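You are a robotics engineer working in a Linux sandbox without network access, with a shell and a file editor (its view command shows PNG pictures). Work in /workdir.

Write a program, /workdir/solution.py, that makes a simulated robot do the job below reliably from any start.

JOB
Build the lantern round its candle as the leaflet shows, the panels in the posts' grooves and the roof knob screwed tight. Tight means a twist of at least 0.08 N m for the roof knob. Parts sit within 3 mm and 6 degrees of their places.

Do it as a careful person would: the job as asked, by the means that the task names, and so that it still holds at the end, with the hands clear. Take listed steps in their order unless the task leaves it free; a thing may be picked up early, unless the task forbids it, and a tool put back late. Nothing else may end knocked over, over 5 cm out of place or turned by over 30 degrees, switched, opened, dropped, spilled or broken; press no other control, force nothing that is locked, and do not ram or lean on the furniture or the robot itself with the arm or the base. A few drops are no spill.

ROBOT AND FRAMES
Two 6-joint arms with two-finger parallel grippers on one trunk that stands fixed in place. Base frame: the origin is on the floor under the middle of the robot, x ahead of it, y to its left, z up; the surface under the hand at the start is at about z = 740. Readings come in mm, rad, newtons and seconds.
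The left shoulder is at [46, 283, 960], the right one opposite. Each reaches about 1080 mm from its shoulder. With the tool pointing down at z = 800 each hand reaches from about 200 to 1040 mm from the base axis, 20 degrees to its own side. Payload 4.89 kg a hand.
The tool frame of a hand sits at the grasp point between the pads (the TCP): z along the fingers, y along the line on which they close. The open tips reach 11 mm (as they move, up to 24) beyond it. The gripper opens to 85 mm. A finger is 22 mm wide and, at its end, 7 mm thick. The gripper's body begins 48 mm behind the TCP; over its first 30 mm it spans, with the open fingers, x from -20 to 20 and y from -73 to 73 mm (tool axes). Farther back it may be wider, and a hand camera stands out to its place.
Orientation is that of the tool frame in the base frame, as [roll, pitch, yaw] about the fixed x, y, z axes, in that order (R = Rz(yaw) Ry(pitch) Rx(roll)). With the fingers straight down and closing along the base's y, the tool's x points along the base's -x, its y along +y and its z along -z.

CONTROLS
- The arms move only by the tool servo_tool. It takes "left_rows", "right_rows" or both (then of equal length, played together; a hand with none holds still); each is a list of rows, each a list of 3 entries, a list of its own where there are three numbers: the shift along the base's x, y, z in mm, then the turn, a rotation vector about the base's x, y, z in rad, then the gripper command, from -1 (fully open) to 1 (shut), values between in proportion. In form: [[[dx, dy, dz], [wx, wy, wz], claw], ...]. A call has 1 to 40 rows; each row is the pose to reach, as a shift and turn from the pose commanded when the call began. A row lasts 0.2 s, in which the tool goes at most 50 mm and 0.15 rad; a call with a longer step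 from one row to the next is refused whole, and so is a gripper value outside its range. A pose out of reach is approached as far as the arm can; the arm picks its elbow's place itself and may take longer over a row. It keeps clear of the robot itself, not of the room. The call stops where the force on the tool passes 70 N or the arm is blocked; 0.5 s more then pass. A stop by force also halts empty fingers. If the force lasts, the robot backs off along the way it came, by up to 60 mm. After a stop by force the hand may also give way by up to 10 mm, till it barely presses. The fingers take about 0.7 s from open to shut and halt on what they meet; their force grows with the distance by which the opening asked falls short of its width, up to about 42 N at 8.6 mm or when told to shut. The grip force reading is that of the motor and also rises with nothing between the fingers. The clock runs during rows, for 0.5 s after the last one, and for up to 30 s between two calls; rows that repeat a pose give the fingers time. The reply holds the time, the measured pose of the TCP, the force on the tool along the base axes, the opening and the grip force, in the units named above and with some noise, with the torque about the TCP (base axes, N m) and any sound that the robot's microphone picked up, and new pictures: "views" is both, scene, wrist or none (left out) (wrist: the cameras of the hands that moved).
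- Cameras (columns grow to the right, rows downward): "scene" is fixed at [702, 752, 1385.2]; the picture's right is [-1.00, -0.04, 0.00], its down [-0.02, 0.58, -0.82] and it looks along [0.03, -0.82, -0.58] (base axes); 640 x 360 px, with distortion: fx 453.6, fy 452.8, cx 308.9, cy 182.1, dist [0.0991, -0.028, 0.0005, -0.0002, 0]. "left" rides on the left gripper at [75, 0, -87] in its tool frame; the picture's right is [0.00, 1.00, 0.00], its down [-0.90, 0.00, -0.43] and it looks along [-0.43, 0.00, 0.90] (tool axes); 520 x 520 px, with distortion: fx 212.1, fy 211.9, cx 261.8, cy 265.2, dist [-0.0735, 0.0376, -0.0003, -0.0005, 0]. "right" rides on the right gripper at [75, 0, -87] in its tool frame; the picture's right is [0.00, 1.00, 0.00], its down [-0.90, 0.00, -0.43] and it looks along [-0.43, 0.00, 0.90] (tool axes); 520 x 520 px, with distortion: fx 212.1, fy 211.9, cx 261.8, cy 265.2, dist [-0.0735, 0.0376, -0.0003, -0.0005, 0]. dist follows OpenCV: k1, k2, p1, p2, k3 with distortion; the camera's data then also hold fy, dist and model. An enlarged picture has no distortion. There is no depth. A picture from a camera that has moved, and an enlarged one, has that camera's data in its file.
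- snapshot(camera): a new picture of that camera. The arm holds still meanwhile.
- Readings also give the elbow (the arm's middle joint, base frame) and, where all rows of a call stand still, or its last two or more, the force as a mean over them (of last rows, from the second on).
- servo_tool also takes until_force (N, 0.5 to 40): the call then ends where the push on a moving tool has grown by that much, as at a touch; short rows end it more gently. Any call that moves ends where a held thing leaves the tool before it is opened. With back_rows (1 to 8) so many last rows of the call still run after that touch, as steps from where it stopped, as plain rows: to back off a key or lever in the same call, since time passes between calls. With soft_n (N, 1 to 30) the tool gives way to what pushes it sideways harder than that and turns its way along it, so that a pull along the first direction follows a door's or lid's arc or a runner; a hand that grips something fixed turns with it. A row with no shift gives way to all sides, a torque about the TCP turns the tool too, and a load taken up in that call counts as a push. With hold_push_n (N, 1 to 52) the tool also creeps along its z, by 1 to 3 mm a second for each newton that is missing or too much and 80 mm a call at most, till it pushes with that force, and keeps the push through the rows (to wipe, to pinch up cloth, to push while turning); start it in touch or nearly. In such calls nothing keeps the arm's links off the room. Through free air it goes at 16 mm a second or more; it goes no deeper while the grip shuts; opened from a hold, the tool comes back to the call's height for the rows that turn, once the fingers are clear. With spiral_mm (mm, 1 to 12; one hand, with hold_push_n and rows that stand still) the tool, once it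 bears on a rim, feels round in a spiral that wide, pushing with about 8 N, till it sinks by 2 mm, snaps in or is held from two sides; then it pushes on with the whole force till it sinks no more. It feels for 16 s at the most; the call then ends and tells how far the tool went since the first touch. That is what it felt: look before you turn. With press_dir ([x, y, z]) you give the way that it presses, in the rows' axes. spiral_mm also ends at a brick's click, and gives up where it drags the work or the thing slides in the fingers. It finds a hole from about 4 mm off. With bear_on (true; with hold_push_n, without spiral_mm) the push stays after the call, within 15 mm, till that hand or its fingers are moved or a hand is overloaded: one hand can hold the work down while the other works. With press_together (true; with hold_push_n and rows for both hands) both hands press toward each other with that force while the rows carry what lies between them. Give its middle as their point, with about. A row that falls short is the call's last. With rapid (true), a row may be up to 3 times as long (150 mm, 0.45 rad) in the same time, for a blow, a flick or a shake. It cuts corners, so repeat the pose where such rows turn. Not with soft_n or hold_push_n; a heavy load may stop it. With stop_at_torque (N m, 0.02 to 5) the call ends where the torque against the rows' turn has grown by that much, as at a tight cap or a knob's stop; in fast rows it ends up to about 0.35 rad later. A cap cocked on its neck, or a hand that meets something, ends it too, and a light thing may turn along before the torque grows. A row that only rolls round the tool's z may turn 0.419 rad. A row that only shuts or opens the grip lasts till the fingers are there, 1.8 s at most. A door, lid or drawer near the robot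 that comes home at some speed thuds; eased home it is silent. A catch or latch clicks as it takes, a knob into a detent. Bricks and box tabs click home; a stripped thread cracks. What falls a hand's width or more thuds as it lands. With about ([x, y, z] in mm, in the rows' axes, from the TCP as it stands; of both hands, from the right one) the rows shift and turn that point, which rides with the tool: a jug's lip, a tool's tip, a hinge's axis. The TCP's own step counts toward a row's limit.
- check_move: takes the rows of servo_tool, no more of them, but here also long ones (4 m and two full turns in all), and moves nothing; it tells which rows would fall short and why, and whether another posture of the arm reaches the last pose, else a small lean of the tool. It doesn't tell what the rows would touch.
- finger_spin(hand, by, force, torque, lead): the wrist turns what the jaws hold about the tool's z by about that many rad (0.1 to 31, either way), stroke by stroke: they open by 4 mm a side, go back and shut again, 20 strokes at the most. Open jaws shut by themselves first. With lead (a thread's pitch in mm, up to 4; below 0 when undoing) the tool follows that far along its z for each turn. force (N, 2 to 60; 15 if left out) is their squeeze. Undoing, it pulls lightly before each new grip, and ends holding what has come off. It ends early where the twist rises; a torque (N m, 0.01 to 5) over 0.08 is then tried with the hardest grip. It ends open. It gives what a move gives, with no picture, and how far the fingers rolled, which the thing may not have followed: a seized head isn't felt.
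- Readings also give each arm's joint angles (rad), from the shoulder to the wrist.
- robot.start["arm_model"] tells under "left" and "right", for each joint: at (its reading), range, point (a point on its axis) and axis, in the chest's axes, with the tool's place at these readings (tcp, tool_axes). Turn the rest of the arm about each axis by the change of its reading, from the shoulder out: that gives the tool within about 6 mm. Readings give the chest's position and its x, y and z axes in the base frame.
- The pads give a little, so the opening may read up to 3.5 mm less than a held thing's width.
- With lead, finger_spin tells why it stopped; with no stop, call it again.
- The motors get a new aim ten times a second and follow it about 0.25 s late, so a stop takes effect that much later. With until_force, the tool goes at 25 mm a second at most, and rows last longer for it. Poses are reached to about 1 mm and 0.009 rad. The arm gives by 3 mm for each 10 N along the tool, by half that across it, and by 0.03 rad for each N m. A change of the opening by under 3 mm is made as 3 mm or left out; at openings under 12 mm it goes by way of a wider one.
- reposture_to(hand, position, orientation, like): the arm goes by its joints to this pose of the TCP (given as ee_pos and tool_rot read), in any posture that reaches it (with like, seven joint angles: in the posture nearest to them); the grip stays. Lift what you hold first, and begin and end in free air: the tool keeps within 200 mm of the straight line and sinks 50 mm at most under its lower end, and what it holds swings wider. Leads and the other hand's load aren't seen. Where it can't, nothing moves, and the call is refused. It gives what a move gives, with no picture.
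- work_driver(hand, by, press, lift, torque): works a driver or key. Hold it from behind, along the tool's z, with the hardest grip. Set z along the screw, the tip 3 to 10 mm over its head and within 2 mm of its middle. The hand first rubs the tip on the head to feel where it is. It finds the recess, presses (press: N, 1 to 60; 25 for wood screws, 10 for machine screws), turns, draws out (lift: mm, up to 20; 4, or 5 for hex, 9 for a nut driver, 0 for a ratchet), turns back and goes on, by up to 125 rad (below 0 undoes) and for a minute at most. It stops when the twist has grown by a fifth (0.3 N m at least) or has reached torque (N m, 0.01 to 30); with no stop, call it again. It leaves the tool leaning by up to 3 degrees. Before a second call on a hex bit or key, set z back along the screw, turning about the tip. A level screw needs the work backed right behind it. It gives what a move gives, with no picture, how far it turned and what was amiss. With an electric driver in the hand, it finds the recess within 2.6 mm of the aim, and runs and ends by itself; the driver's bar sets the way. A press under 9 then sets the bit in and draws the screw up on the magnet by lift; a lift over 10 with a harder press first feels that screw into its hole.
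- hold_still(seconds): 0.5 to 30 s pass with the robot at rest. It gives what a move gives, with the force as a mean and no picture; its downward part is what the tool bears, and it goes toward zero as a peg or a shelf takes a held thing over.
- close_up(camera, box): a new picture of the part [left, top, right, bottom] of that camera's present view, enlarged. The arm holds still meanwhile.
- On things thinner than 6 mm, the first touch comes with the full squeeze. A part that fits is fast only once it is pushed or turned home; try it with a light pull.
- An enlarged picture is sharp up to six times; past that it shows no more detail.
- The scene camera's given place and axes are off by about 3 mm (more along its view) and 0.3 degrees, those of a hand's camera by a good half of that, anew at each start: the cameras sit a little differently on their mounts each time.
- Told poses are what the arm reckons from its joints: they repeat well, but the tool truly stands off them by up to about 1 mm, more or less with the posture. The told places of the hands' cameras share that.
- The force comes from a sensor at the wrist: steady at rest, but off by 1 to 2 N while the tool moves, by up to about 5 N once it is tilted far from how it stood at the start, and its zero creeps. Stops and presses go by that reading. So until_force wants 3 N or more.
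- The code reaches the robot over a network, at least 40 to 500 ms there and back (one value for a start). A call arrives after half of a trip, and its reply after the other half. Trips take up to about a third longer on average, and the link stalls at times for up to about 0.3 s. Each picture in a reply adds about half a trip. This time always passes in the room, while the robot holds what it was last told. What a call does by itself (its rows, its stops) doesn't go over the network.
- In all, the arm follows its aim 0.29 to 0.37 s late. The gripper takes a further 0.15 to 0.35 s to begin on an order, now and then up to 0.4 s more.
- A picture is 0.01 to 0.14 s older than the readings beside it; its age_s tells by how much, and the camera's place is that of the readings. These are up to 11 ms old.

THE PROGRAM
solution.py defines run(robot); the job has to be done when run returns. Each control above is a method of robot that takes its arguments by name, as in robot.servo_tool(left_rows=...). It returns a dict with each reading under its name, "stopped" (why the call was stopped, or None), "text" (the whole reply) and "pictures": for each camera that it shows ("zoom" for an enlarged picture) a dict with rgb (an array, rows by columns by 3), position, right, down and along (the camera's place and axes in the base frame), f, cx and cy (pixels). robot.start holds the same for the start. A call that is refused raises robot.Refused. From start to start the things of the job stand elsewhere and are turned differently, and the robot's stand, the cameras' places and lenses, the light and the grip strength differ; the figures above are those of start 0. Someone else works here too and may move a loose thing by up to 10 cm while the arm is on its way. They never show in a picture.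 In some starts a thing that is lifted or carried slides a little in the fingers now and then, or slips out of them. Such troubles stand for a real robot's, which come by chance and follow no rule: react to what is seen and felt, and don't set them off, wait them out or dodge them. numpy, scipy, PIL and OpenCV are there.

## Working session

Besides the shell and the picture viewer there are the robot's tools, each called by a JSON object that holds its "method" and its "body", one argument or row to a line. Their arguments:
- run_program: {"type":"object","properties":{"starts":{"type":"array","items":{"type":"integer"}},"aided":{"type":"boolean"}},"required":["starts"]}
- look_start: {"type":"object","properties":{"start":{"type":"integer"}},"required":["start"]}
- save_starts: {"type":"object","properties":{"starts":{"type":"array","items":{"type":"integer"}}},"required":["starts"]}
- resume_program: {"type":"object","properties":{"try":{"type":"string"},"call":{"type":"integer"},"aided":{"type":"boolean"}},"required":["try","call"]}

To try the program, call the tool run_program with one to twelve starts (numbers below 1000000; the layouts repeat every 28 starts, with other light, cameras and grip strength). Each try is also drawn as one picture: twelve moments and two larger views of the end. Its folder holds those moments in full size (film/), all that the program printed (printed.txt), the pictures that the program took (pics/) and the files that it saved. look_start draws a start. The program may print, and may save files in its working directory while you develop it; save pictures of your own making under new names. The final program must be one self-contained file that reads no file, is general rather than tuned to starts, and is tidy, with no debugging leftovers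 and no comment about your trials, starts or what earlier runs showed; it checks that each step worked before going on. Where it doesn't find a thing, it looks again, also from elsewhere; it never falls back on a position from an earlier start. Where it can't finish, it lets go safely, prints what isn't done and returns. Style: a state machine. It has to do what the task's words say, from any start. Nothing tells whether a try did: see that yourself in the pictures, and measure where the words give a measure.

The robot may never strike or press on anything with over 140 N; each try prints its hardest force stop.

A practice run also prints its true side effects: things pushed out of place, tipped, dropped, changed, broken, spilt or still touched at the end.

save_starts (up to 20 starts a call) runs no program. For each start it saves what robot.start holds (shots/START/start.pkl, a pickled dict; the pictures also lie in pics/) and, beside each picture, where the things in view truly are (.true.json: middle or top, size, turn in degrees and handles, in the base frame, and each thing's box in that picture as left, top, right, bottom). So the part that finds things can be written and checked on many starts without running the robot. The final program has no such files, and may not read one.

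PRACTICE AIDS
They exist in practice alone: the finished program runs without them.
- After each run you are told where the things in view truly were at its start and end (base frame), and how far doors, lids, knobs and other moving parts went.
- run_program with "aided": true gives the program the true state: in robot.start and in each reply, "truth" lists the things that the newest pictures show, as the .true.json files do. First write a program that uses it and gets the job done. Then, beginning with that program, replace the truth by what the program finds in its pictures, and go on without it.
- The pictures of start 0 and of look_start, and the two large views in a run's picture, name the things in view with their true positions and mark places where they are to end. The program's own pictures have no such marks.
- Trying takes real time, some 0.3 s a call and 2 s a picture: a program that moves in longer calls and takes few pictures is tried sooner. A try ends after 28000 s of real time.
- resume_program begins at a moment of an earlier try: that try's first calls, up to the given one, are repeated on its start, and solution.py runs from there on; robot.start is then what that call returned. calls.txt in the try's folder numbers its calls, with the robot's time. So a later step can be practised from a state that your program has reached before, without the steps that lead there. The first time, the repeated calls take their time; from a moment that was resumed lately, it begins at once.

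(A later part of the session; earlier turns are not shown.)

{"method": "run_program", "body": {
  "starts": [133,134,135,136,137,138,139,140,141,142,143,144]
}}

```text
start 133: the program ran to its end; ended at 1188 s after 535 calls; force stops 0; side effects: none; picture: runs/037_start133/film.png
truly, at the start (base frame, mm): candle dish middle [880.0, -315.0, 757.0], turned -90.0 degrees; pillar candle middle [897.0, -576.0, 787.0], turned -38.0 degrees; corner post middle [852.0, 63.0, 823.0], turned -90.0 degrees; crossed panel middle [770.0, 200.0, 810.0], turned -90.0 degrees; corner post middle [852.0, -3.0, 823.0], turned -180.0 degrees; crossed panel middle [820.0, 200.0, 810.0], turned -90.0 degrees; corner post middle [918.0, 63.0, 823.0], turned 0.0 degrees; crossed panel middle [870.0, 200.0, 810.0], turned -90.0 degrees; corner post middle [918.0, -3.0, 823.0], turned -90.0 degrees; crossed panel middle [920.0, 200.0, 810.0], turned -90.0 degrees; top frame middle [718.0, 27.0, 758.0], turned -90.0 degrees; lantern roof middle [725.0, -355.0, 792.0], turned -90.0 degrees; cupola dome middle [705.0, -477.0, 756.0], turned 89.0 degrees; roof knob middle [797.0, -566.0, 762.0], turned 84.0 degrees; lantern base middle [775.0, -165.0, 764.0], turned -90.0 degrees; lantern work board middle [785.0, -165.0, 754.0], turned -90.0 degrees
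truly, at the end (base frame, mm): candle dish middle [775.0, -164.0, 781.0], turned -90.0 degrees; pillar candle middle [775.0, -164.0, 816.0], turned 44.0 degrees; corner post middle [833.0, -107.0, 831.0], turned -179.0 degrees; crossed panel middle [833.0, -165.0, 836.0], turned -90.0 degrees; corner post middle [833.0, -223.0, 831.0], turned 90.0 degrees; crossed panel middle [775.0, -223.0, 836.0], turned -180.0 degrees; corner post middle [717.0, -107.0, 831.0], turned -90.0 degrees; crossed panel middle [775.0, -107.0, 836.0], turned 0.0 degrees; corner post middle [717.0, -223.0, 831.0], turned 0.0 degrees; crossed panel middle [717.0, -165.0, 836.0], turned -90.0 degrees; top frame middle [775.0, -165.0, 904.0], turned -90.0 degrees; lantern roof middle [775.0, -165.0, 948.0], turned -89.0 degrees; cupola dome middle [775.0, -165.0, 974.0], turned 130.0 degrees; roof knob middle [775.0, -165.0, 994.0], turned 40.0 degrees
The lantern is built and its knob is tight.
END 535 calls 178 pics t1188 r2467 built 15

start 134: the program ran to its end; ended at 640 s after 231 calls; force stops 0; side effects: none; picture: runs/037_start134/film.png
truly, at the start (base frame, mm): candle dish middle [873.0, -234.0, 757.0], turned -134.0 degrees; pillar candle middle [886.0, -321.0, 787.0], turned -21.0 degrees; corner post middle [852.0, 213.0, 823.0], turned -90.0 degrees; crossed panel middle [770.0, 350.0, 810.0], turned -90.0 degrees; corner post middle [852.0, 147.0, 823.0], turned -180.0 degrees; crossed panel middle [820.0, 350.0, 810.0], turned -90.0 degrees; corner post middle [918.0, 213.0, 823.0], turned 0.0 degrees; crossed panel middle [870.0, 350.0, 810.0], turned -90.0 degrees; corner post middle [918.0, 147.0, 823.0], turned -90.0 degrees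; crossed panel middle [920.0, 350.0, 810.0], turned -90.0 degrees; top frame middle [718.0, 177.0, 758.0], turned -90.0 degrees; lantern roof middle [725.0, -205.0, 792.0], turned -90.0 degrees; cupola dome middle [721.0, -411.0, 756.0], turned -109.0 degrees; roof knob middle [890.0, -400.0, 762.0], turned 170.0 degrees; lantern base middle [775.0, -15.0, 764.0], turned -90.0 degrees
truly, at the end (base frame, mm): candle dish middle [873.0, -234.0, 757.0], turned -134.0 degrees; pillar candle middle [886.0, -321.0, 787.0], turned -21.0 degrees; corner post middle [852.0, 213.0, 823.0], turned -90.0 degrees; crossed panel middle [770.0, 350.0, 810.0], turned -90.0 degrees; corner post middle [852.0, 147.0, 823.0], turned -180.0 degrees; crossed panel middle [820.0, 350.0, 810.0], turned -90.0 degrees; corner post middle [918.0, 213.0, 823.0], turned 0.0 degrees; crossed panel middle [870.0, 350.0, 810.0], turned -90.0 degrees; corner post middle [918.0, 147.0, 823.0], turned -90.0 degrees; crossed panel middle [920.0, 350.0, 810.0], turned -90.0 degrees; top frame middle [718.0, 177.0, 758.0], turned -90.0 degrees; lantern roof middle [725.0, -205.0, 792.0], turned -90.0 degrees; cupola dome middle [721.0, -411.0, 756.0], turned -109.0 degrees; roof knob middle [890.0, -400.0, 762.0], turned 170.0 degrees
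Trouble: the right hand was held up on its way
Trouble: the right hand was held up on its way
Trouble: the right hand was held up on its way
Trouble: the right hand was held up on its way
Trouble: the right hand was held up on its way
Trouble: the right hand was held up on its way
Trouble: the right hand was held up on its way
Trouble: the right hand was held up on its way
Trouble: the right hand was held up on its way
Trouble: the right hand was held up on its way
Trouble: the right hand was held up on its way
Trouble: the right hand was held up on its way
Not done: dish not in its place; candle not in its place; post not in its place; post not in its place; post not in its place; post not in its place; panel not in its place; panel not in its place; panel not in its place; panel not in its place; top frame not in its place; roof not in its place; dome not in its place; knob not in its place; roof knob not tight
END 231 calls 111 pics t640 r1256 built 1

start 135: the program ran to its end; ended at 1198 s after 513 calls; force stops 0; side effects: none; picture: runs/037_start135/film.png
truly, at the start (base frame, mm): candle dish middle [880.0, -215.0, 757.0], turned -90.0 degrees; pillar candle middle [809.0, -392.0, 787.0], turned -161.0 degrees; corner post middle [852.0, 163.0, 823.0], turned -90.0 degrees; crossed panel middle [770.0, 300.0, 810.0], turned -90.0 degrees; corner post middle [852.0, 97.0, 823.0], turned -180.0 degrees; crossed panel middle [820.0, 300.0, 810.0], turned -90.0 degrees; corner post middle [918.0, 163.0, 823.0], turned 0.0 degrees; crossed panel middle [870.0, 300.0, 810.0], turned -90.0 degrees; corner post middle [918.0, 97.0, 823.0], turned -90.0 degrees; crossed panel middle [920.0, 300.0, 810.0], turned -90.0 degrees;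 top frame middle [718.0, 127.0, 758.0], turned -90.0 degrees; lantern roof middle [725.0, -255.0, 792.0], turned -90.0 degrees; cupola dome middle [945.0, -436.0, 756.0], turned 168.0 degrees; roof knob middle [755.0, -485.0, 762.0], turned 6.0 degrees; lantern base middle [775.0, -65.0, 764.0], turned -90.0 degrees; lantern work board middle [785.0, -65.0, 754.0], turned -90.0 degrees
truly, at the end (base frame, mm): candle dish middle [775.0, -65.0, 781.0], turned -89.0 degrees; pillar candle middle [776.0, -66.0, 816.0], turned -162.0 degrees; corner post middle [717.0, -123.0, 831.0], turned 0.0 degrees; crossed panel middle [717.0, -65.0, 836.0], turned 90.0 degrees; corner post middle [717.0, -7.0, 831.0], turned -90.0 degrees; crossed panel middle [776.0, -123.0, 836.0], turned -180.0 degrees; corner post middle [833.0, -123.0, 831.0], turned 90.0 degrees; crossed panel middle [775.0, -7.0, 836.0], turned -180.0 degrees; corner post middle [833.0, -7.0, 831.0], turned -180.0 degrees; crossed panel middle [833.0, -65.0, 836.0], turned -90.0 degrees; top frame middle [775.0, -65.0, 904.0], turned -90.0 degrees; lantern roof middle [775.0, -64.0, 948.0], turned -89.0 degrees; cupola dome middle [775.0, -64.0, 974.0], turned -171.0 degrees; roof knob middle [775.0, -64.0, 994.0], turned -29.0 degrees
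The lantern is built and its knob is tight.
END 513 calls 167 pics t1198 r2454 built 15

start 136: the program ran to its end; ended at 1280 s after 524 calls; force stops 0; side effects: none; picture: runs/037_start136/film.png
truly, at the start (base frame, mm): candle dish middle [880.0, -315.0, 757.0], turned -90.0 degrees; pillar candle middle [846.0, -421.0, 787.0], turned 152.0 degrees; corner post middle [852.0, 63.0, 823.0], turned -90.0 degrees; crossed panel middle [770.0, 200.0, 810.0], turned -90.0 degrees; corner post middle [852.0, -3.0, 823.0], turned -180.0 degrees; crossed panel middle [820.0, 200.0, 810.0], turned -90.0 degrees; corner post middle [918.0, 63.0, 823.0], turned 0.0 degrees; crossed panel middle [870.0, 200.0, 810.0], turned -90.0 degrees; corner post middle [918.0, -3.0, 823.0], turned -90.0 degrees; crossed panel middle [920.0, 200.0, 810.0], turned -90.0 degrees; top frame middle [718.0, 27.0, 758.0], turned -90.0 degrees; lantern roof middle [723.0, -400.0, 792.0], turned -91.0 degrees; cupola dome middle [905.0, -523.0, 756.0], turned -60.0 degrees; roof knob middle [739.0, -576.0, 762.0], turned -154.0 degrees; lantern base middle [775.0, -165.0, 764.0], turned -90.0 degrees; lantern work board middle [785.0, -165.0, 754.0], turned -90.0 degrees
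truly, at the end (base frame, mm): candle dish middle [775.0, -165.0, 781.0], turned -90.0 degrees; pillar candle middle [775.0, -165.0, 816.0], turned 152.0 degrees; corner post middle [833.0, -107.0, 831.0], turned 180.0 degrees; crossed panel middle [833.0, -165.0, 836.0], turned -90.0 degrees; corner post middle [833.0, -223.0, 831.0], turned 91.0 degrees; crossed panel middle [775.0, -223.0, 836.0], turned -180.0 degrees; corner post middle [717.0, -223.0, 831.0], turned 0.0 degrees; crossed panel middle [717.0, -165.0, 836.0], turned -90.0 degrees; corner post middle [717.0, -107.0, 831.0], turned -90.0 degrees; crossed panel middle [775.0, -107.0, 836.0], turned 0.0 degrees; top frame middle [775.0, -165.0, 904.0], turned -90.0 degrees; lantern roof middle [775.0, -165.0, 948.0], turned -89.0 degrees; cupola dome middle [776.0, -166.0, 974.0], turned -19.0 degrees; roof knob middle [775.0, -165.0, 994.0], turned 170.0 degrees
The lantern is built and its knob is tight.
END 524 calls 171 pics t1280 r2630 built 15

start 137: the program ran to its end; ended at 1373 s after 514 calls; force stops 0; side effects: none; picture: runs/037_start137/film.png
truly, at the start (base frame, mm): candle dish middle [963.0, -441.0, 757.0], turned 141.0 degrees; pillar candle middle [769.0, -517.0, 787.0], turned -38.0 degrees; corner post middle [852.0, 63.0, 823.0], turned -90.0 degrees; crossed panel middle [770.0, 200.0, 810.0], turned -90.0 degrees; corner post middle [852.0, -3.0, 823.0], turned -180.0 degrees; crossed panel middle [820.0, 200.0, 810.0], turned -90.0 degrees; corner post middle [918.0, 63.0, 823.0], turned 0.0 degrees; crossed panel middle [870.0, 200.0, 810.0], turned -90.0 degrees; corner post middle [918.0, -3.0, 823.0], turned -90.0 degrees; crossed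 panel middle [920.0, 200.0, 810.0], turned -90.0 degrees; top frame middle [718.0, 27.0, 758.0], turned -90.0 degrees; lantern roof middle [725.0, -355.0, 792.0], turned -90.0 degrees; cupola dome middle [848.0, -520.0, 756.0], turned -71.0 degrees; roof knob middle [676.0, -468.0, 762.0], turned 83.0 degrees; lantern base middle [775.0, -165.0, 764.0], turned -90.0 degrees; lantern work board middle [785.0, -165.0, 754.0], turned -90.0 degrees
truly, at the end (base frame, mm): candle dish middle [775.0, -165.0, 781.0], turned 142.0 degrees; corner post middle [833.0, -107.0, 831.0], turned -180.0 degrees; crossed panel middle [833.0, -165.0, 836.0], turned -90.0 degrees; corner post middle [833.0, -223.0, 831.0], turned 91.0 degrees; crossed panel middle [775.0, -223.0, 836.0], turned -180.0 degrees; corner post middle [717.0, -107.0, 831.0], turned -90.0 degrees; crossed panel middle [717.0, -165.0, 836.0], turned -90.0 degrees; corner post middle [717.0, -223.0, 831.0], turned 0.0 degrees; crossed panel middle [775.0, -107.0, 836.0], turned 0.0 degrees; top frame middle [775.0, -165.0, 904.0], turned -89.0 degrees; lantern roof middle [775.0, -165.0, 948.0], turned -88.0 degrees; cupola dome middle [775.0, -165.0, 974.0], turned -30.0 degrees; roof knob middle [775.0, -165.0, 994.0], turned 45.0 degrees
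The lantern is built and its knob is tight.
END 514 calls 168 pics t1373 r2683 built 15

start 138: the program ran to its end; ended at 1363 s after 525 calls; force stops 0; side effects: none; picture: runs/037_start138/film.png
truly, at the start (base frame, mm): candle dish middle [880.0, -215.0, 757.0], turned -90.0 degrees; pillar candle middle [931.0, -305.0, 787.0], turned 127.0 degrees; corner post middle [852.0, 163.0, 823.0], turned -90.0 degrees; crossed panel middle [770.0, 300.0, 810.0], turned -90.0 degrees; corner post middle [852.0, 97.0, 823.0], turned -180.0 degrees; crossed panel middle [820.0, 300.0, 810.0], turned -90.0 degrees; corner post middle [918.0, 163.0, 823.0], turned 0.0 degrees; crossed panel middle [870.0, 300.0, 810.0], turned -90.0 degrees; corner post middle [918.0, 97.0, 823.0], turned -90.0 degrees; crossed panel middle [920.0, 300.0, 810.0], turned -90.0 degrees; top frame middle [718.0, 127.0, 758.0], turned -90.0 degrees; lantern roof middle [725.0, -255.0, 792.0], turned -90.0 degrees; cupola dome middle [851.0, -499.0, 756.0], turned 100.0 degrees; roof knob middle [748.0, -478.0, 762.0], turned 166.0 degrees; lantern base middle [775.0, -65.0, 764.0], turned -90.0 degrees
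truly, at the end (base frame, mm): candle dish middle [775.0, -64.0, 781.0], turned -90.0 degrees; pillar candle middle [775.0, -64.0, 816.0], turned 120.0 degrees; corner post middle [717.0, -123.0, 831.0], turned 0.0 degrees; crossed panel middle [717.0, -65.0, 836.0], turned 90.0 degrees; corner post middle [717.0, -7.0, 831.0], turned -90.0 degrees; crossed panel middle [775.0, -7.0, 836.0], turned -180.0 degrees; corner post middle [833.0, -123.0, 831.0], turned 90.0 degrees; crossed panel middle [775.0, -123.0, 836.0], turned -180.0 degrees; corner post middle [833.0, -7.0, 831.0], turned -179.0 degrees; crossed panel middle [833.0, -65.0, 836.0], turned -90.0 degrees; top frame middle [775.0, -65.0, 904.0], turned -90.0 degrees; lantern roof middle [775.0, -64.0, 948.0], turned -90.0 degrees; cupola dome middle [776.0, -64.0, 974.0], turned 140.0 degrees; roof knob middle [775.0, -64.0, 994.0], turned 126.0 degrees
The lantern is built and its knob is tight.
END 525 calls 175 pics t1363 r2637 built 15

start 139: the program ran to its end; ended at 1235 s after 504 calls; force stops 0; side effects: none; picture: runs/037_start139/film.png
truly, at the start (base frame, mm): candle dish middle [880.0, -215.0, 757.0], turned -90.0 degrees; pillar candle middle [944.0, -341.0, 787.0], turned -137.0 degrees; corner post middle [852.0, 163.0, 823.0], turned -90.0 degrees; crossed panel middle [770.0, 300.0, 810.0], turned -90.0 degrees; corner post middle [852.0, 97.0, 823.0], turned -180.0 degrees; crossed panel middle [820.0, 300.0, 810.0], turned -90.0 degrees; corner post middle [918.0, 163.0, 823.0], turned 0.0 degrees; crossed panel middle [870.0, 300.0, 810.0], turned -90.0 degrees; corner post middle [918.0, 97.0, 823.0], turned -90.0 degrees; crossed panel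 middle [920.0, 300.0, 810.0], turned -90.0 degrees; top frame middle [718.0, 127.0, 758.0], turned -90.0 degrees; lantern roof middle [725.0, -255.0, 792.0], turned -90.0 degrees; cupola dome middle [836.0, -426.0, 756.0], turned 79.0 degrees; roof knob middle [764.0, -360.0, 762.0], turned 156.0 degrees; lantern base middle [775.0, -65.0, 764.0], turned -90.0 degrees
truly, at the end (base frame, mm): candle dish middle [775.0, -64.0, 781.0], turned -90.0 degrees; pillar candle middle [775.0, -64.0, 816.0], turned -138.0 degrees; corner post middle [717.0, -123.0, 831.0], turned 1.0 degrees; crossed panel middle [775.0, -6.0, 836.0], turned -180.0 degrees; corner post middle [717.0, -7.0, 831.0], turned -90.0 degrees; crossed panel middle [717.0, -64.0, 836.0], turned 90.0 degrees; corner post middle [833.0, -123.0, 831.0], turned 90.0 degrees; crossed panel middle [775.0, -123.0, 836.0], turned -180.0 degrees; corner post middle [833.0, -7.0, 831.0], turned 180.0 degrees; crossed panel middle [833.0, -64.0, 836.0], turned -90.0 degrees; top frame middle [775.0, -65.0, 904.0], turned -90.0 degrees; lantern roof middle [775.0, -64.0, 948.0], turned -89.0 degrees; cupola dome middle [776.0, -64.0, 974.0], turned 100.0 degrees; roof knob middle [775.0, -64.0, 994.0], turned 123.0 degrees
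The lantern is built and its knob is tight.
END 504 calls 163 pics t1235 r2501 built 15

start 140: the program ran to its end; ended at 1213 s after 513 calls; force stops 0; side effects: none; picture: runs/037_start140/film.png
truly, at the start (base frame, mm): candle dish middle [868.0, -291.0, 757.0], turned -163.0 degrees; pillar candle middle [884.0, -463.0, 787.0], turned 74.0 degrees; corner post middle [852.0, 163.0, 823.0], turned -90.0 degrees; crossed panel middle [770.0, 300.0, 810.0], turned -90.0 degrees; corner post middle [852.0, 97.0, 823.0], turned -180.0 degrees; crossed panel middle [820.0, 300.0, 810.0], turned -90.0 degrees; corner post middle [918.0, 163.0, 823.0], turned 0.0 degrees; crossed panel middle [870.0, 300.0, 810.0], turned -90.0 degrees; corner post middle [918.0, 97.0, 823.0], turned -90.0 degrees; crossed panel middle [920.0, 300.0, 810.0], turned -90.0 degrees; top frame middle [718.0, 127.0, 758.0], turned -90.0 degrees; lantern roof middle [725.0, -255.0, 792.0], turned -90.0 degrees; cupola dome middle [925.0, -370.0, 756.0], turned -168.0 degrees; roof knob middle [818.0, -466.0, 762.0], turned -101.0 degrees; lantern work board middle [785.0, -65.0, 754.0], turned -90.0 degrees; lantern base middle [775.0, -65.0, 764.0], turned -90.0 degrees
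truly, at the end (base frame, mm): candle dish middle [775.0, -64.0, 781.0], turned -164.0 degrees; pillar candle middle [775.0, -65.0, 816.0], turned 74.0 degrees; corner post middle [717.0, -123.0, 831.0], turned 0.0 degrees; crossed panel middle [717.0, -65.0, 836.0], turned 90.0 degrees; corner post middle [717.0, -7.0, 831.0], turned -90.0 degrees; crossed panel middle [775.0, -123.0, 836.0], turned -180.0 degrees; corner post middle [833.0, -123.0, 831.0], turned 90.0 degrees; crossed panel middle [775.0, -7.0, 836.0], turned -180.0 degrees; corner post middle [833.0, -7.0, 831.0], turned 180.0 degrees; crossed panel middle [833.0, -64.0, 836.0], turned -90.0 degrees; top frame middle [775.0, -65.0, 904.0], turned -90.0 degrees; lantern roof middle [775.0, -65.0, 948.0], turned -89.0 degrees; cupola dome middle [776.0, -65.0, 974.0], turned -146.0 degrees; roof knob middle [775.0, -65.0, 994.0], turned -159.0 degrees
The lantern is built and its knob is tight.
END 513 calls 163 pics t1213 r2442 built 15

start 141: the program ran to its end; ended at 1298 s after 507 calls; force stops 0; side effects: none; picture: runs/037_start141/film.png
truly, at the start (base frame, mm): candle dish middle [880.0, -215.0, 757.0], turned -90.0 degrees; pillar candle middle [923.0, -325.0, 787.0], turned 5.0 degrees; corner post middle [852.0, 163.0, 823.0], turned -90.0 degrees; crossed panel middle [770.0, 300.0, 810.0], turned -90.0 degrees; corner post middle [852.0, 97.0, 823.0], turned -180.0 degrees; crossed panel middle [820.0, 300.0, 810.0], turned -90.0 degrees; corner post middle [918.0, 163.0, 823.0], turned 0.0 degrees; crossed panel middle [870.0, 300.0, 810.0], turned -90.0 degrees; corner post middle [918.0, 97.0, 823.0], turned -90.0 degrees; crossed panel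 middle [920.0, 300.0, 810.0], turned -90.0 degrees; top frame middle [718.0, 127.0, 758.0], turned -90.0 degrees; lantern roof middle [725.0, -255.0, 792.0], turned -90.0 degrees; cupola dome middle [701.0, -400.0, 756.0], turned 73.0 degrees; roof knob middle [773.0, -462.0, 762.0], turned 72.0 degrees; lantern base middle [775.0, -65.0, 764.0], turned -90.0 degrees
truly, at the end (base frame, mm): candle dish middle [775.0, -64.0, 781.0], turned -90.0 degrees; pillar candle middle [776.0, -64.0, 816.0], turned 6.0 degrees; corner post middle [717.0, -123.0, 831.0], turned 0.0 degrees; crossed panel middle [717.0, -65.0, 836.0], turned 90.0 degrees; corner post middle [717.0, -7.0, 831.0], turned -90.0 degrees; crossed panel middle [775.0, -123.0, 836.0], turned -179.0 degrees; corner post middle [833.0, -123.0, 831.0], turned 90.0 degrees; crossed panel middle [775.0, -7.0, 836.0], turned -179.0 degrees; corner post middle [833.0, -7.0, 831.0], turned 180.0 degrees; crossed panel middle [833.0, -64.0, 836.0], turned -90.0 degrees; top frame middle [775.0, -65.0, 904.0], turned -90.0 degrees; lantern roof middle [775.0, -64.0, 948.0], turned -90.0 degrees; cupola dome middle [775.0, -64.0, 974.0], turned 93.0 degrees; roof knob middle [775.0, -64.0, 994.0], turned 34.0 degrees
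The lantern is built and its knob is tight.
END 507 calls 164 pics t1298 r2559 built 15

start 142: the program ran to its end; ended at 1246 s after 519 calls; force stops 0; side effects: none; picture: runs/037_start142/film.png
truly, at the start (base frame, mm): candle dish middle [891.0, -262.0, 757.0], turned -164.0 degrees; pillar candle middle [914.0, -359.0, 787.0], turned 176.0 degrees; corner post middle [852.0, 163.0, 823.0], turned -90.0 degrees; crossed panel middle [770.0, 300.0, 810.0], turned -90.0 degrees; corner post middle [852.0, 97.0, 823.0], turned -180.0 degrees; crossed panel middle [820.0, 300.0, 810.0], turned -90.0 degrees; corner post middle [918.0, 163.0, 823.0], turned 0.0 degrees; crossed panel middle [870.0, 300.0, 810.0], turned -90.0 degrees; corner post middle [918.0, 97.0, 823.0], turned -90.0 degrees; crossed panel middle [920.0, 300.0, 810.0], turned -90.0 degrees; top frame middle [718.0, 127.0, 758.0], turned -90.0 degrees; lantern roof middle [725.0, -255.0, 792.0], turned -90.0 degrees; cupola dome middle [935.0, -440.0, 756.0], turned 40.0 degrees; roof knob middle [746.0, -444.0, 762.0], turned -65.0 degrees; lantern base middle [775.0, -65.0, 764.0], turned -90.0 degrees
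truly, at the end (base frame, mm): candle dish middle [775.0, -64.0, 781.0], turned -84.0 degrees; pillar candle middle [775.0, -64.0, 816.0], turned 175.0 degrees; corner post middle [717.0, -123.0, 831.0], turned 0.0 degrees; crossed panel middle [833.0, -65.0, 836.0], turned 90.0 degrees; corner post middle [717.0, -7.0, 831.0], turned -90.0 degrees; crossed panel middle [775.0, -123.0, 836.0], turned 180.0 degrees; corner post middle [833.0, -123.0, 831.0], turned 90.0 degrees; crossed panel middle [717.0, -65.0, 836.0], turned 90.0 degrees; corner post middle [833.0, -7.0, 831.0], turned 180.0 degrees; crossed panel middle [775.0, -7.0, 836.0], turned -180.0 degrees; top frame middle [776.0, -65.0, 904.0], turned -90.0 degrees; lantern roof middle [776.0, -65.0, 948.0], turned -89.0 degrees; cupola dome middle [776.0, -65.0, 974.0], turned 19.0 degrees; roof knob middle [776.0, -65.0, 994.0], turned -107.0 degrees
The lantern is built and its knob is tight.
END 519 calls 166 pics t1246 r2522 built 15

start 143: the program ran to its end; ended at 1351 s after 536 calls; force stops 0; side effects: none; picture: runs/037_start143/film.png
truly, at the start (base frame, mm): candle dish middle [930.0, -165.0, 757.0], turned -90.0 degrees; pillar candle middle [930.0, -255.0, 787.0], turned -90.0 degrees; corner post middle [902.0, 213.0, 823.0], turned -90.0 degrees; crossed panel middle [820.0, 350.0, 810.0], turned -90.0 degrees; corner post middle [902.0, 147.0, 823.0], turned -180.0 degrees; crossed panel middle [870.0, 350.0, 810.0], turned -90.0 degrees; corner post middle [968.0, 213.0, 823.0], turned 0.0 degrees; crossed panel middle [920.0, 350.0, 810.0], turned -90.0 degrees; corner post middle [968.0, 147.0, 823.0], turned -90.0 degrees; crossed panel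 middle [970.0, 350.0, 810.0], turned -90.0 degrees; top frame middle [768.0, 177.0, 758.0], turned -90.0 degrees; lantern roof middle [775.0, -205.0, 792.0], turned -90.0 degrees; cupola dome middle [906.0, -351.0, 756.0], turned 81.0 degrees; roof knob middle [832.0, -426.0, 762.0], turned -154.0 degrees; lantern base middle [825.0, -15.0, 764.0], turned -90.0 degrees
truly, at the end (base frame, mm): candle dish middle [825.0, -15.0, 781.0], turned -10.0 degrees; pillar candle middle [825.0, -15.0, 816.0], turned -90.0 degrees; corner post middle [883.0, 43.0, 831.0], turned 179.0 degrees; crossed panel middle [883.0, -15.0, 836.0], turned -89.0 degrees; corner post middle [883.0, -73.0, 831.0], turned 90.0 degrees; crossed panel middle [825.0, 43.0, 836.0], turned -180.0 degrees; corner post middle [767.0, -73.0, 831.0], turned 1.0 degrees; crossed panel middle [767.0, -15.0, 836.0], turned 90.0 degrees; corner post middle [767.0, 43.0, 831.0], turned -90.0 degrees; crossed panel middle [826.0, -73.0, 836.0], turned 0.0 degrees; top frame middle [825.0, -15.0, 904.0], turned -90.0 degrees; lantern roof middle [825.0, -15.0, 948.0], turned -89.0 degrees; cupola dome middle [825.0, -15.0, 974.0], turned 82.0 degrees; roof knob middle [825.0, -15.0, 994.0], turned 152.0 degrees
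The lantern is built and its knob is tight.
END 536 calls 174 pics t1351 r2672 built 15

start 144: the program ran to its end; ended at 1182 s after 509 calls; force stops 0; side effects: none; picture: runs/037_start144/film.png
truly, at the start (base frame, mm): candle dish middle [880.0, -215.0, 757.0], turned -90.0 degrees; pillar candle middle [902.0, -314.0, 787.0], turned -179.0 degrees; corner post middle [852.0, 163.0, 823.0], turned -90.0 degrees; crossed panel middle [770.0, 300.0, 810.0], turned -90.0 degrees; corner post middle [852.0, 97.0, 823.0], turned -180.0 degrees; crossed panel middle [820.0, 300.0, 810.0], turned -90.0 degrees; corner post middle [918.0, 163.0, 823.0], turned 0.0 degrees; crossed panel middle [870.0, 300.0, 810.0], turned -90.0 degrees; corner post middle [918.0, 97.0, 823.0], turned -90.0 degrees; crossed panel middle [920.0, 300.0, 810.0], turned -90.0 degrees; top frame middle [718.0, 127.0, 758.0], turned -90.0 degrees; lantern roof middle [725.0, -255.0, 792.0], turned -90.0 degrees; cupola dome middle [900.0, -427.0, 756.0], turned -70.0 degrees; roof knob middle [728.0, -364.0, 762.0], turned -83.0 degrees; lantern base middle [775.0, -65.0, 764.0], turned -90.0 degrees; lantern work board middle [785.0, -65.0, 754.0], turned -90.0 degrees
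truly, at the end (base frame, mm): candle dish middle [775.0, -65.0, 781.0], turned -11.0 degrees; corner post middle [717.0, -123.0, 831.0], turned 0.0 degrees; crossed panel middle [717.0, -65.0, 836.0], turned 90.0 degrees; corner post middle [717.0, -7.0, 831.0], turned -90.0 degrees; crossed panel middle [775.0, -123.0, 836.0], turned -180.0 degrees; corner post middle [833.0, -123.0, 831.0], turned 90.0 degrees; crossed panel middle [775.0, -7.0, 836.0], turned -180.0 degrees; corner post middle [833.0, -7.0, 831.0], turned 180.0 degrees; crossed panel middle [833.0, -65.0, 836.0], turned -90.0 degrees; top frame middle [775.0, -65.0, 904.0], turned -90.0 degrees; lantern roof middle [775.0, -65.0, 948.0], turned -90.0 degrees; cupola dome middle [775.0, -65.0, 974.0], turned -50.0 degrees; roof knob middle [775.0, -65.0, 994.0], turned -118.0 degrees
The lantern is built and its knob is tight.
END 509 calls 163 pics t1182 r2407 built 15
```

```bash
cd /workdir; grep -v "^    v\|TRUE" runs/037_start134/log.txt | cut -c1-260 | head -50; sed -n 1,40p runs/037_start134/calls.txt | cut -c1-200
```

```text
[0 t0 r0] begin
  calibrated right [ 2.44  0.75 -4.3 ] [-0.19  0.08 -0.02] [0.   0.   0.64] [775.07 -15.19 749.  ] y-0.0 t[0. 0.]
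[14 t27 r42] survey
  calibrated left [-0.7   0.12  2.04] [-0.07  0.13 -0.  ] [-0.   -0.   -0.78] [774.18 -13.88 749.  ] y-0.2 t[0. 0.]
      >> 142.8 ['the right forearm leant on something, up to 40 N', 'stopped in row 11 (right hand): the arm was blocked; the commanded pose is now the measured one']
Trouble: the right hand was held up on its way
[59 t143 r460] recover
[59 t143 r460] survey
      >> 145.5 ['the right forearm leant on something, up to 9 N']
      >> 206.9 ['the right forearm leant on something, up to 76 N', 'stopped in row 12 (right hand): the arm was blocked; the commanded pose is now the measured one']
Trouble: the right hand was held up on its way
[75 t207 r565] recover
[75 t207 r565] survey
      >> 273.5 ['the right forearm leant on something, up to 57 N', 'stopped in row 11 (right hand): the arm was blocked; the commanded pose is now the measured one']
Trouble: the right hand was held up on its way
[92 t274 r689] recover
[92 t274 r689] survey
      >> 276.1 ['the right forearm leant on something, up to 7 N']
      >> 313.8 ['the right forearm leant on something, up to 47 N', 'stopped in row 11 (right hand): the arm was blocked; the commanded pose is now the measured one']
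Trouble: the right hand was held up on its way
[108 t314 r751] recover
[108 t314 r751] survey
      >> 354.1 ['the right forearm leant on something, up to 48 N', 'stopped in row 11 (right hand): the arm was blocked; the commanded pose is now the measured one']
Trouble: the right hand was held up on its way
[123 t354 r811] recover
[123 t354 r811] survey
      >> 396.4 ['the right forearm leant on something, up to 57 N', 'stopped in row 11 (right hand): the arm was blocked; the commanded pose is now the measured one']
Trouble: the right hand was held up on its way
[138 t396 r874] recover
[138 t396 r874] survey
      >> 435.2 ['the right forearm leant on something, up to 34 N', 'stopped in row 11 (right hand): the arm was blocked; the commanded pose is now the measured one']
Trouble: the right hand was held up on its way
[154 t435 r931] recover
[154 t435 r931] survey
      >> 437.9 ['the right forearm leant on something, up to 5 N']
      >> 476.0 ['the right forearm leant on something, up to 63 N', 'stopped in row 11 (right hand): the arm was blocked; the commanded pose is now the measured one']
Trouble: the right hand was held up on its way
[169 t476 r992] recover
[169 t476 r992] survey
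      >> 516.0 ['the right forearm leant on something, up to 47 N', 'stopped in row 11 (right hand): the arm was blocked; the commanded pose is now the measured one']
Trouble: the right hand was held up on its way
[184 t516 r1055] recover
[184 t516 r1055] survey
      >> 518.7 ['the right forearm leant on something, up to 5 N']
      >> 555.5 ['the right forearm leant on something, up to 60 N', 'stopped in row 11 (right hand): the arm was blocked; the commanded pose is now the measured one']
Trouble: the right hand was held up on its way
[199 t556 r1120] recover
[199 t556 r1120] survey
      >> 595.6 ['the right forearm leant on something, up to 40 N', 'stopped in row 11 (right hand): the arm was blocked; the commanded pose is now the measured one']
Trouble: the right hand was held up on its way
1 1.1 s servo_tool
2 2.2 s servo_tool
3 3.6 s servo_tool
4 5.7 s servo_tool
5 5.8 s close_up
6 9.8 s close_up
7 16.1 s servo_tool
8 16.2 s close_up
9 18.2 s servo_tool
10 18.2 s close_up
11 21.8 s servo_tool
12 21.8 s close_up
13 27.4 s servo_tool
14 27.4 s close_up
15 30.9 s servo_tool
16 34.1 s servo_tool
17 34.2 s close_up
18 36.2 s servo_tool
19 36.3 s close_up
20 39.9 s servo_tool
21 39.9 s close_up
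22 45.5 s servo_tool
23 45.5 s close_up
24 49.0 s servo_tool
25 49.1 s close_up
26 52.4 s close_up
27 63.9 s close_up
28 73.0 s close_up
29 73.5 s close_up
30 74.3 s close_up
31 75.0 s close_up
32 75.7 s close_up
33 79.6 s close_up
34 80.1 s close_up
35 80.8 s close_up
36 83.2 s close_up
37 83.5 s close_up
38 84.9 s close_up
39 86.6 s close_up
40 88.2 s close_up
```

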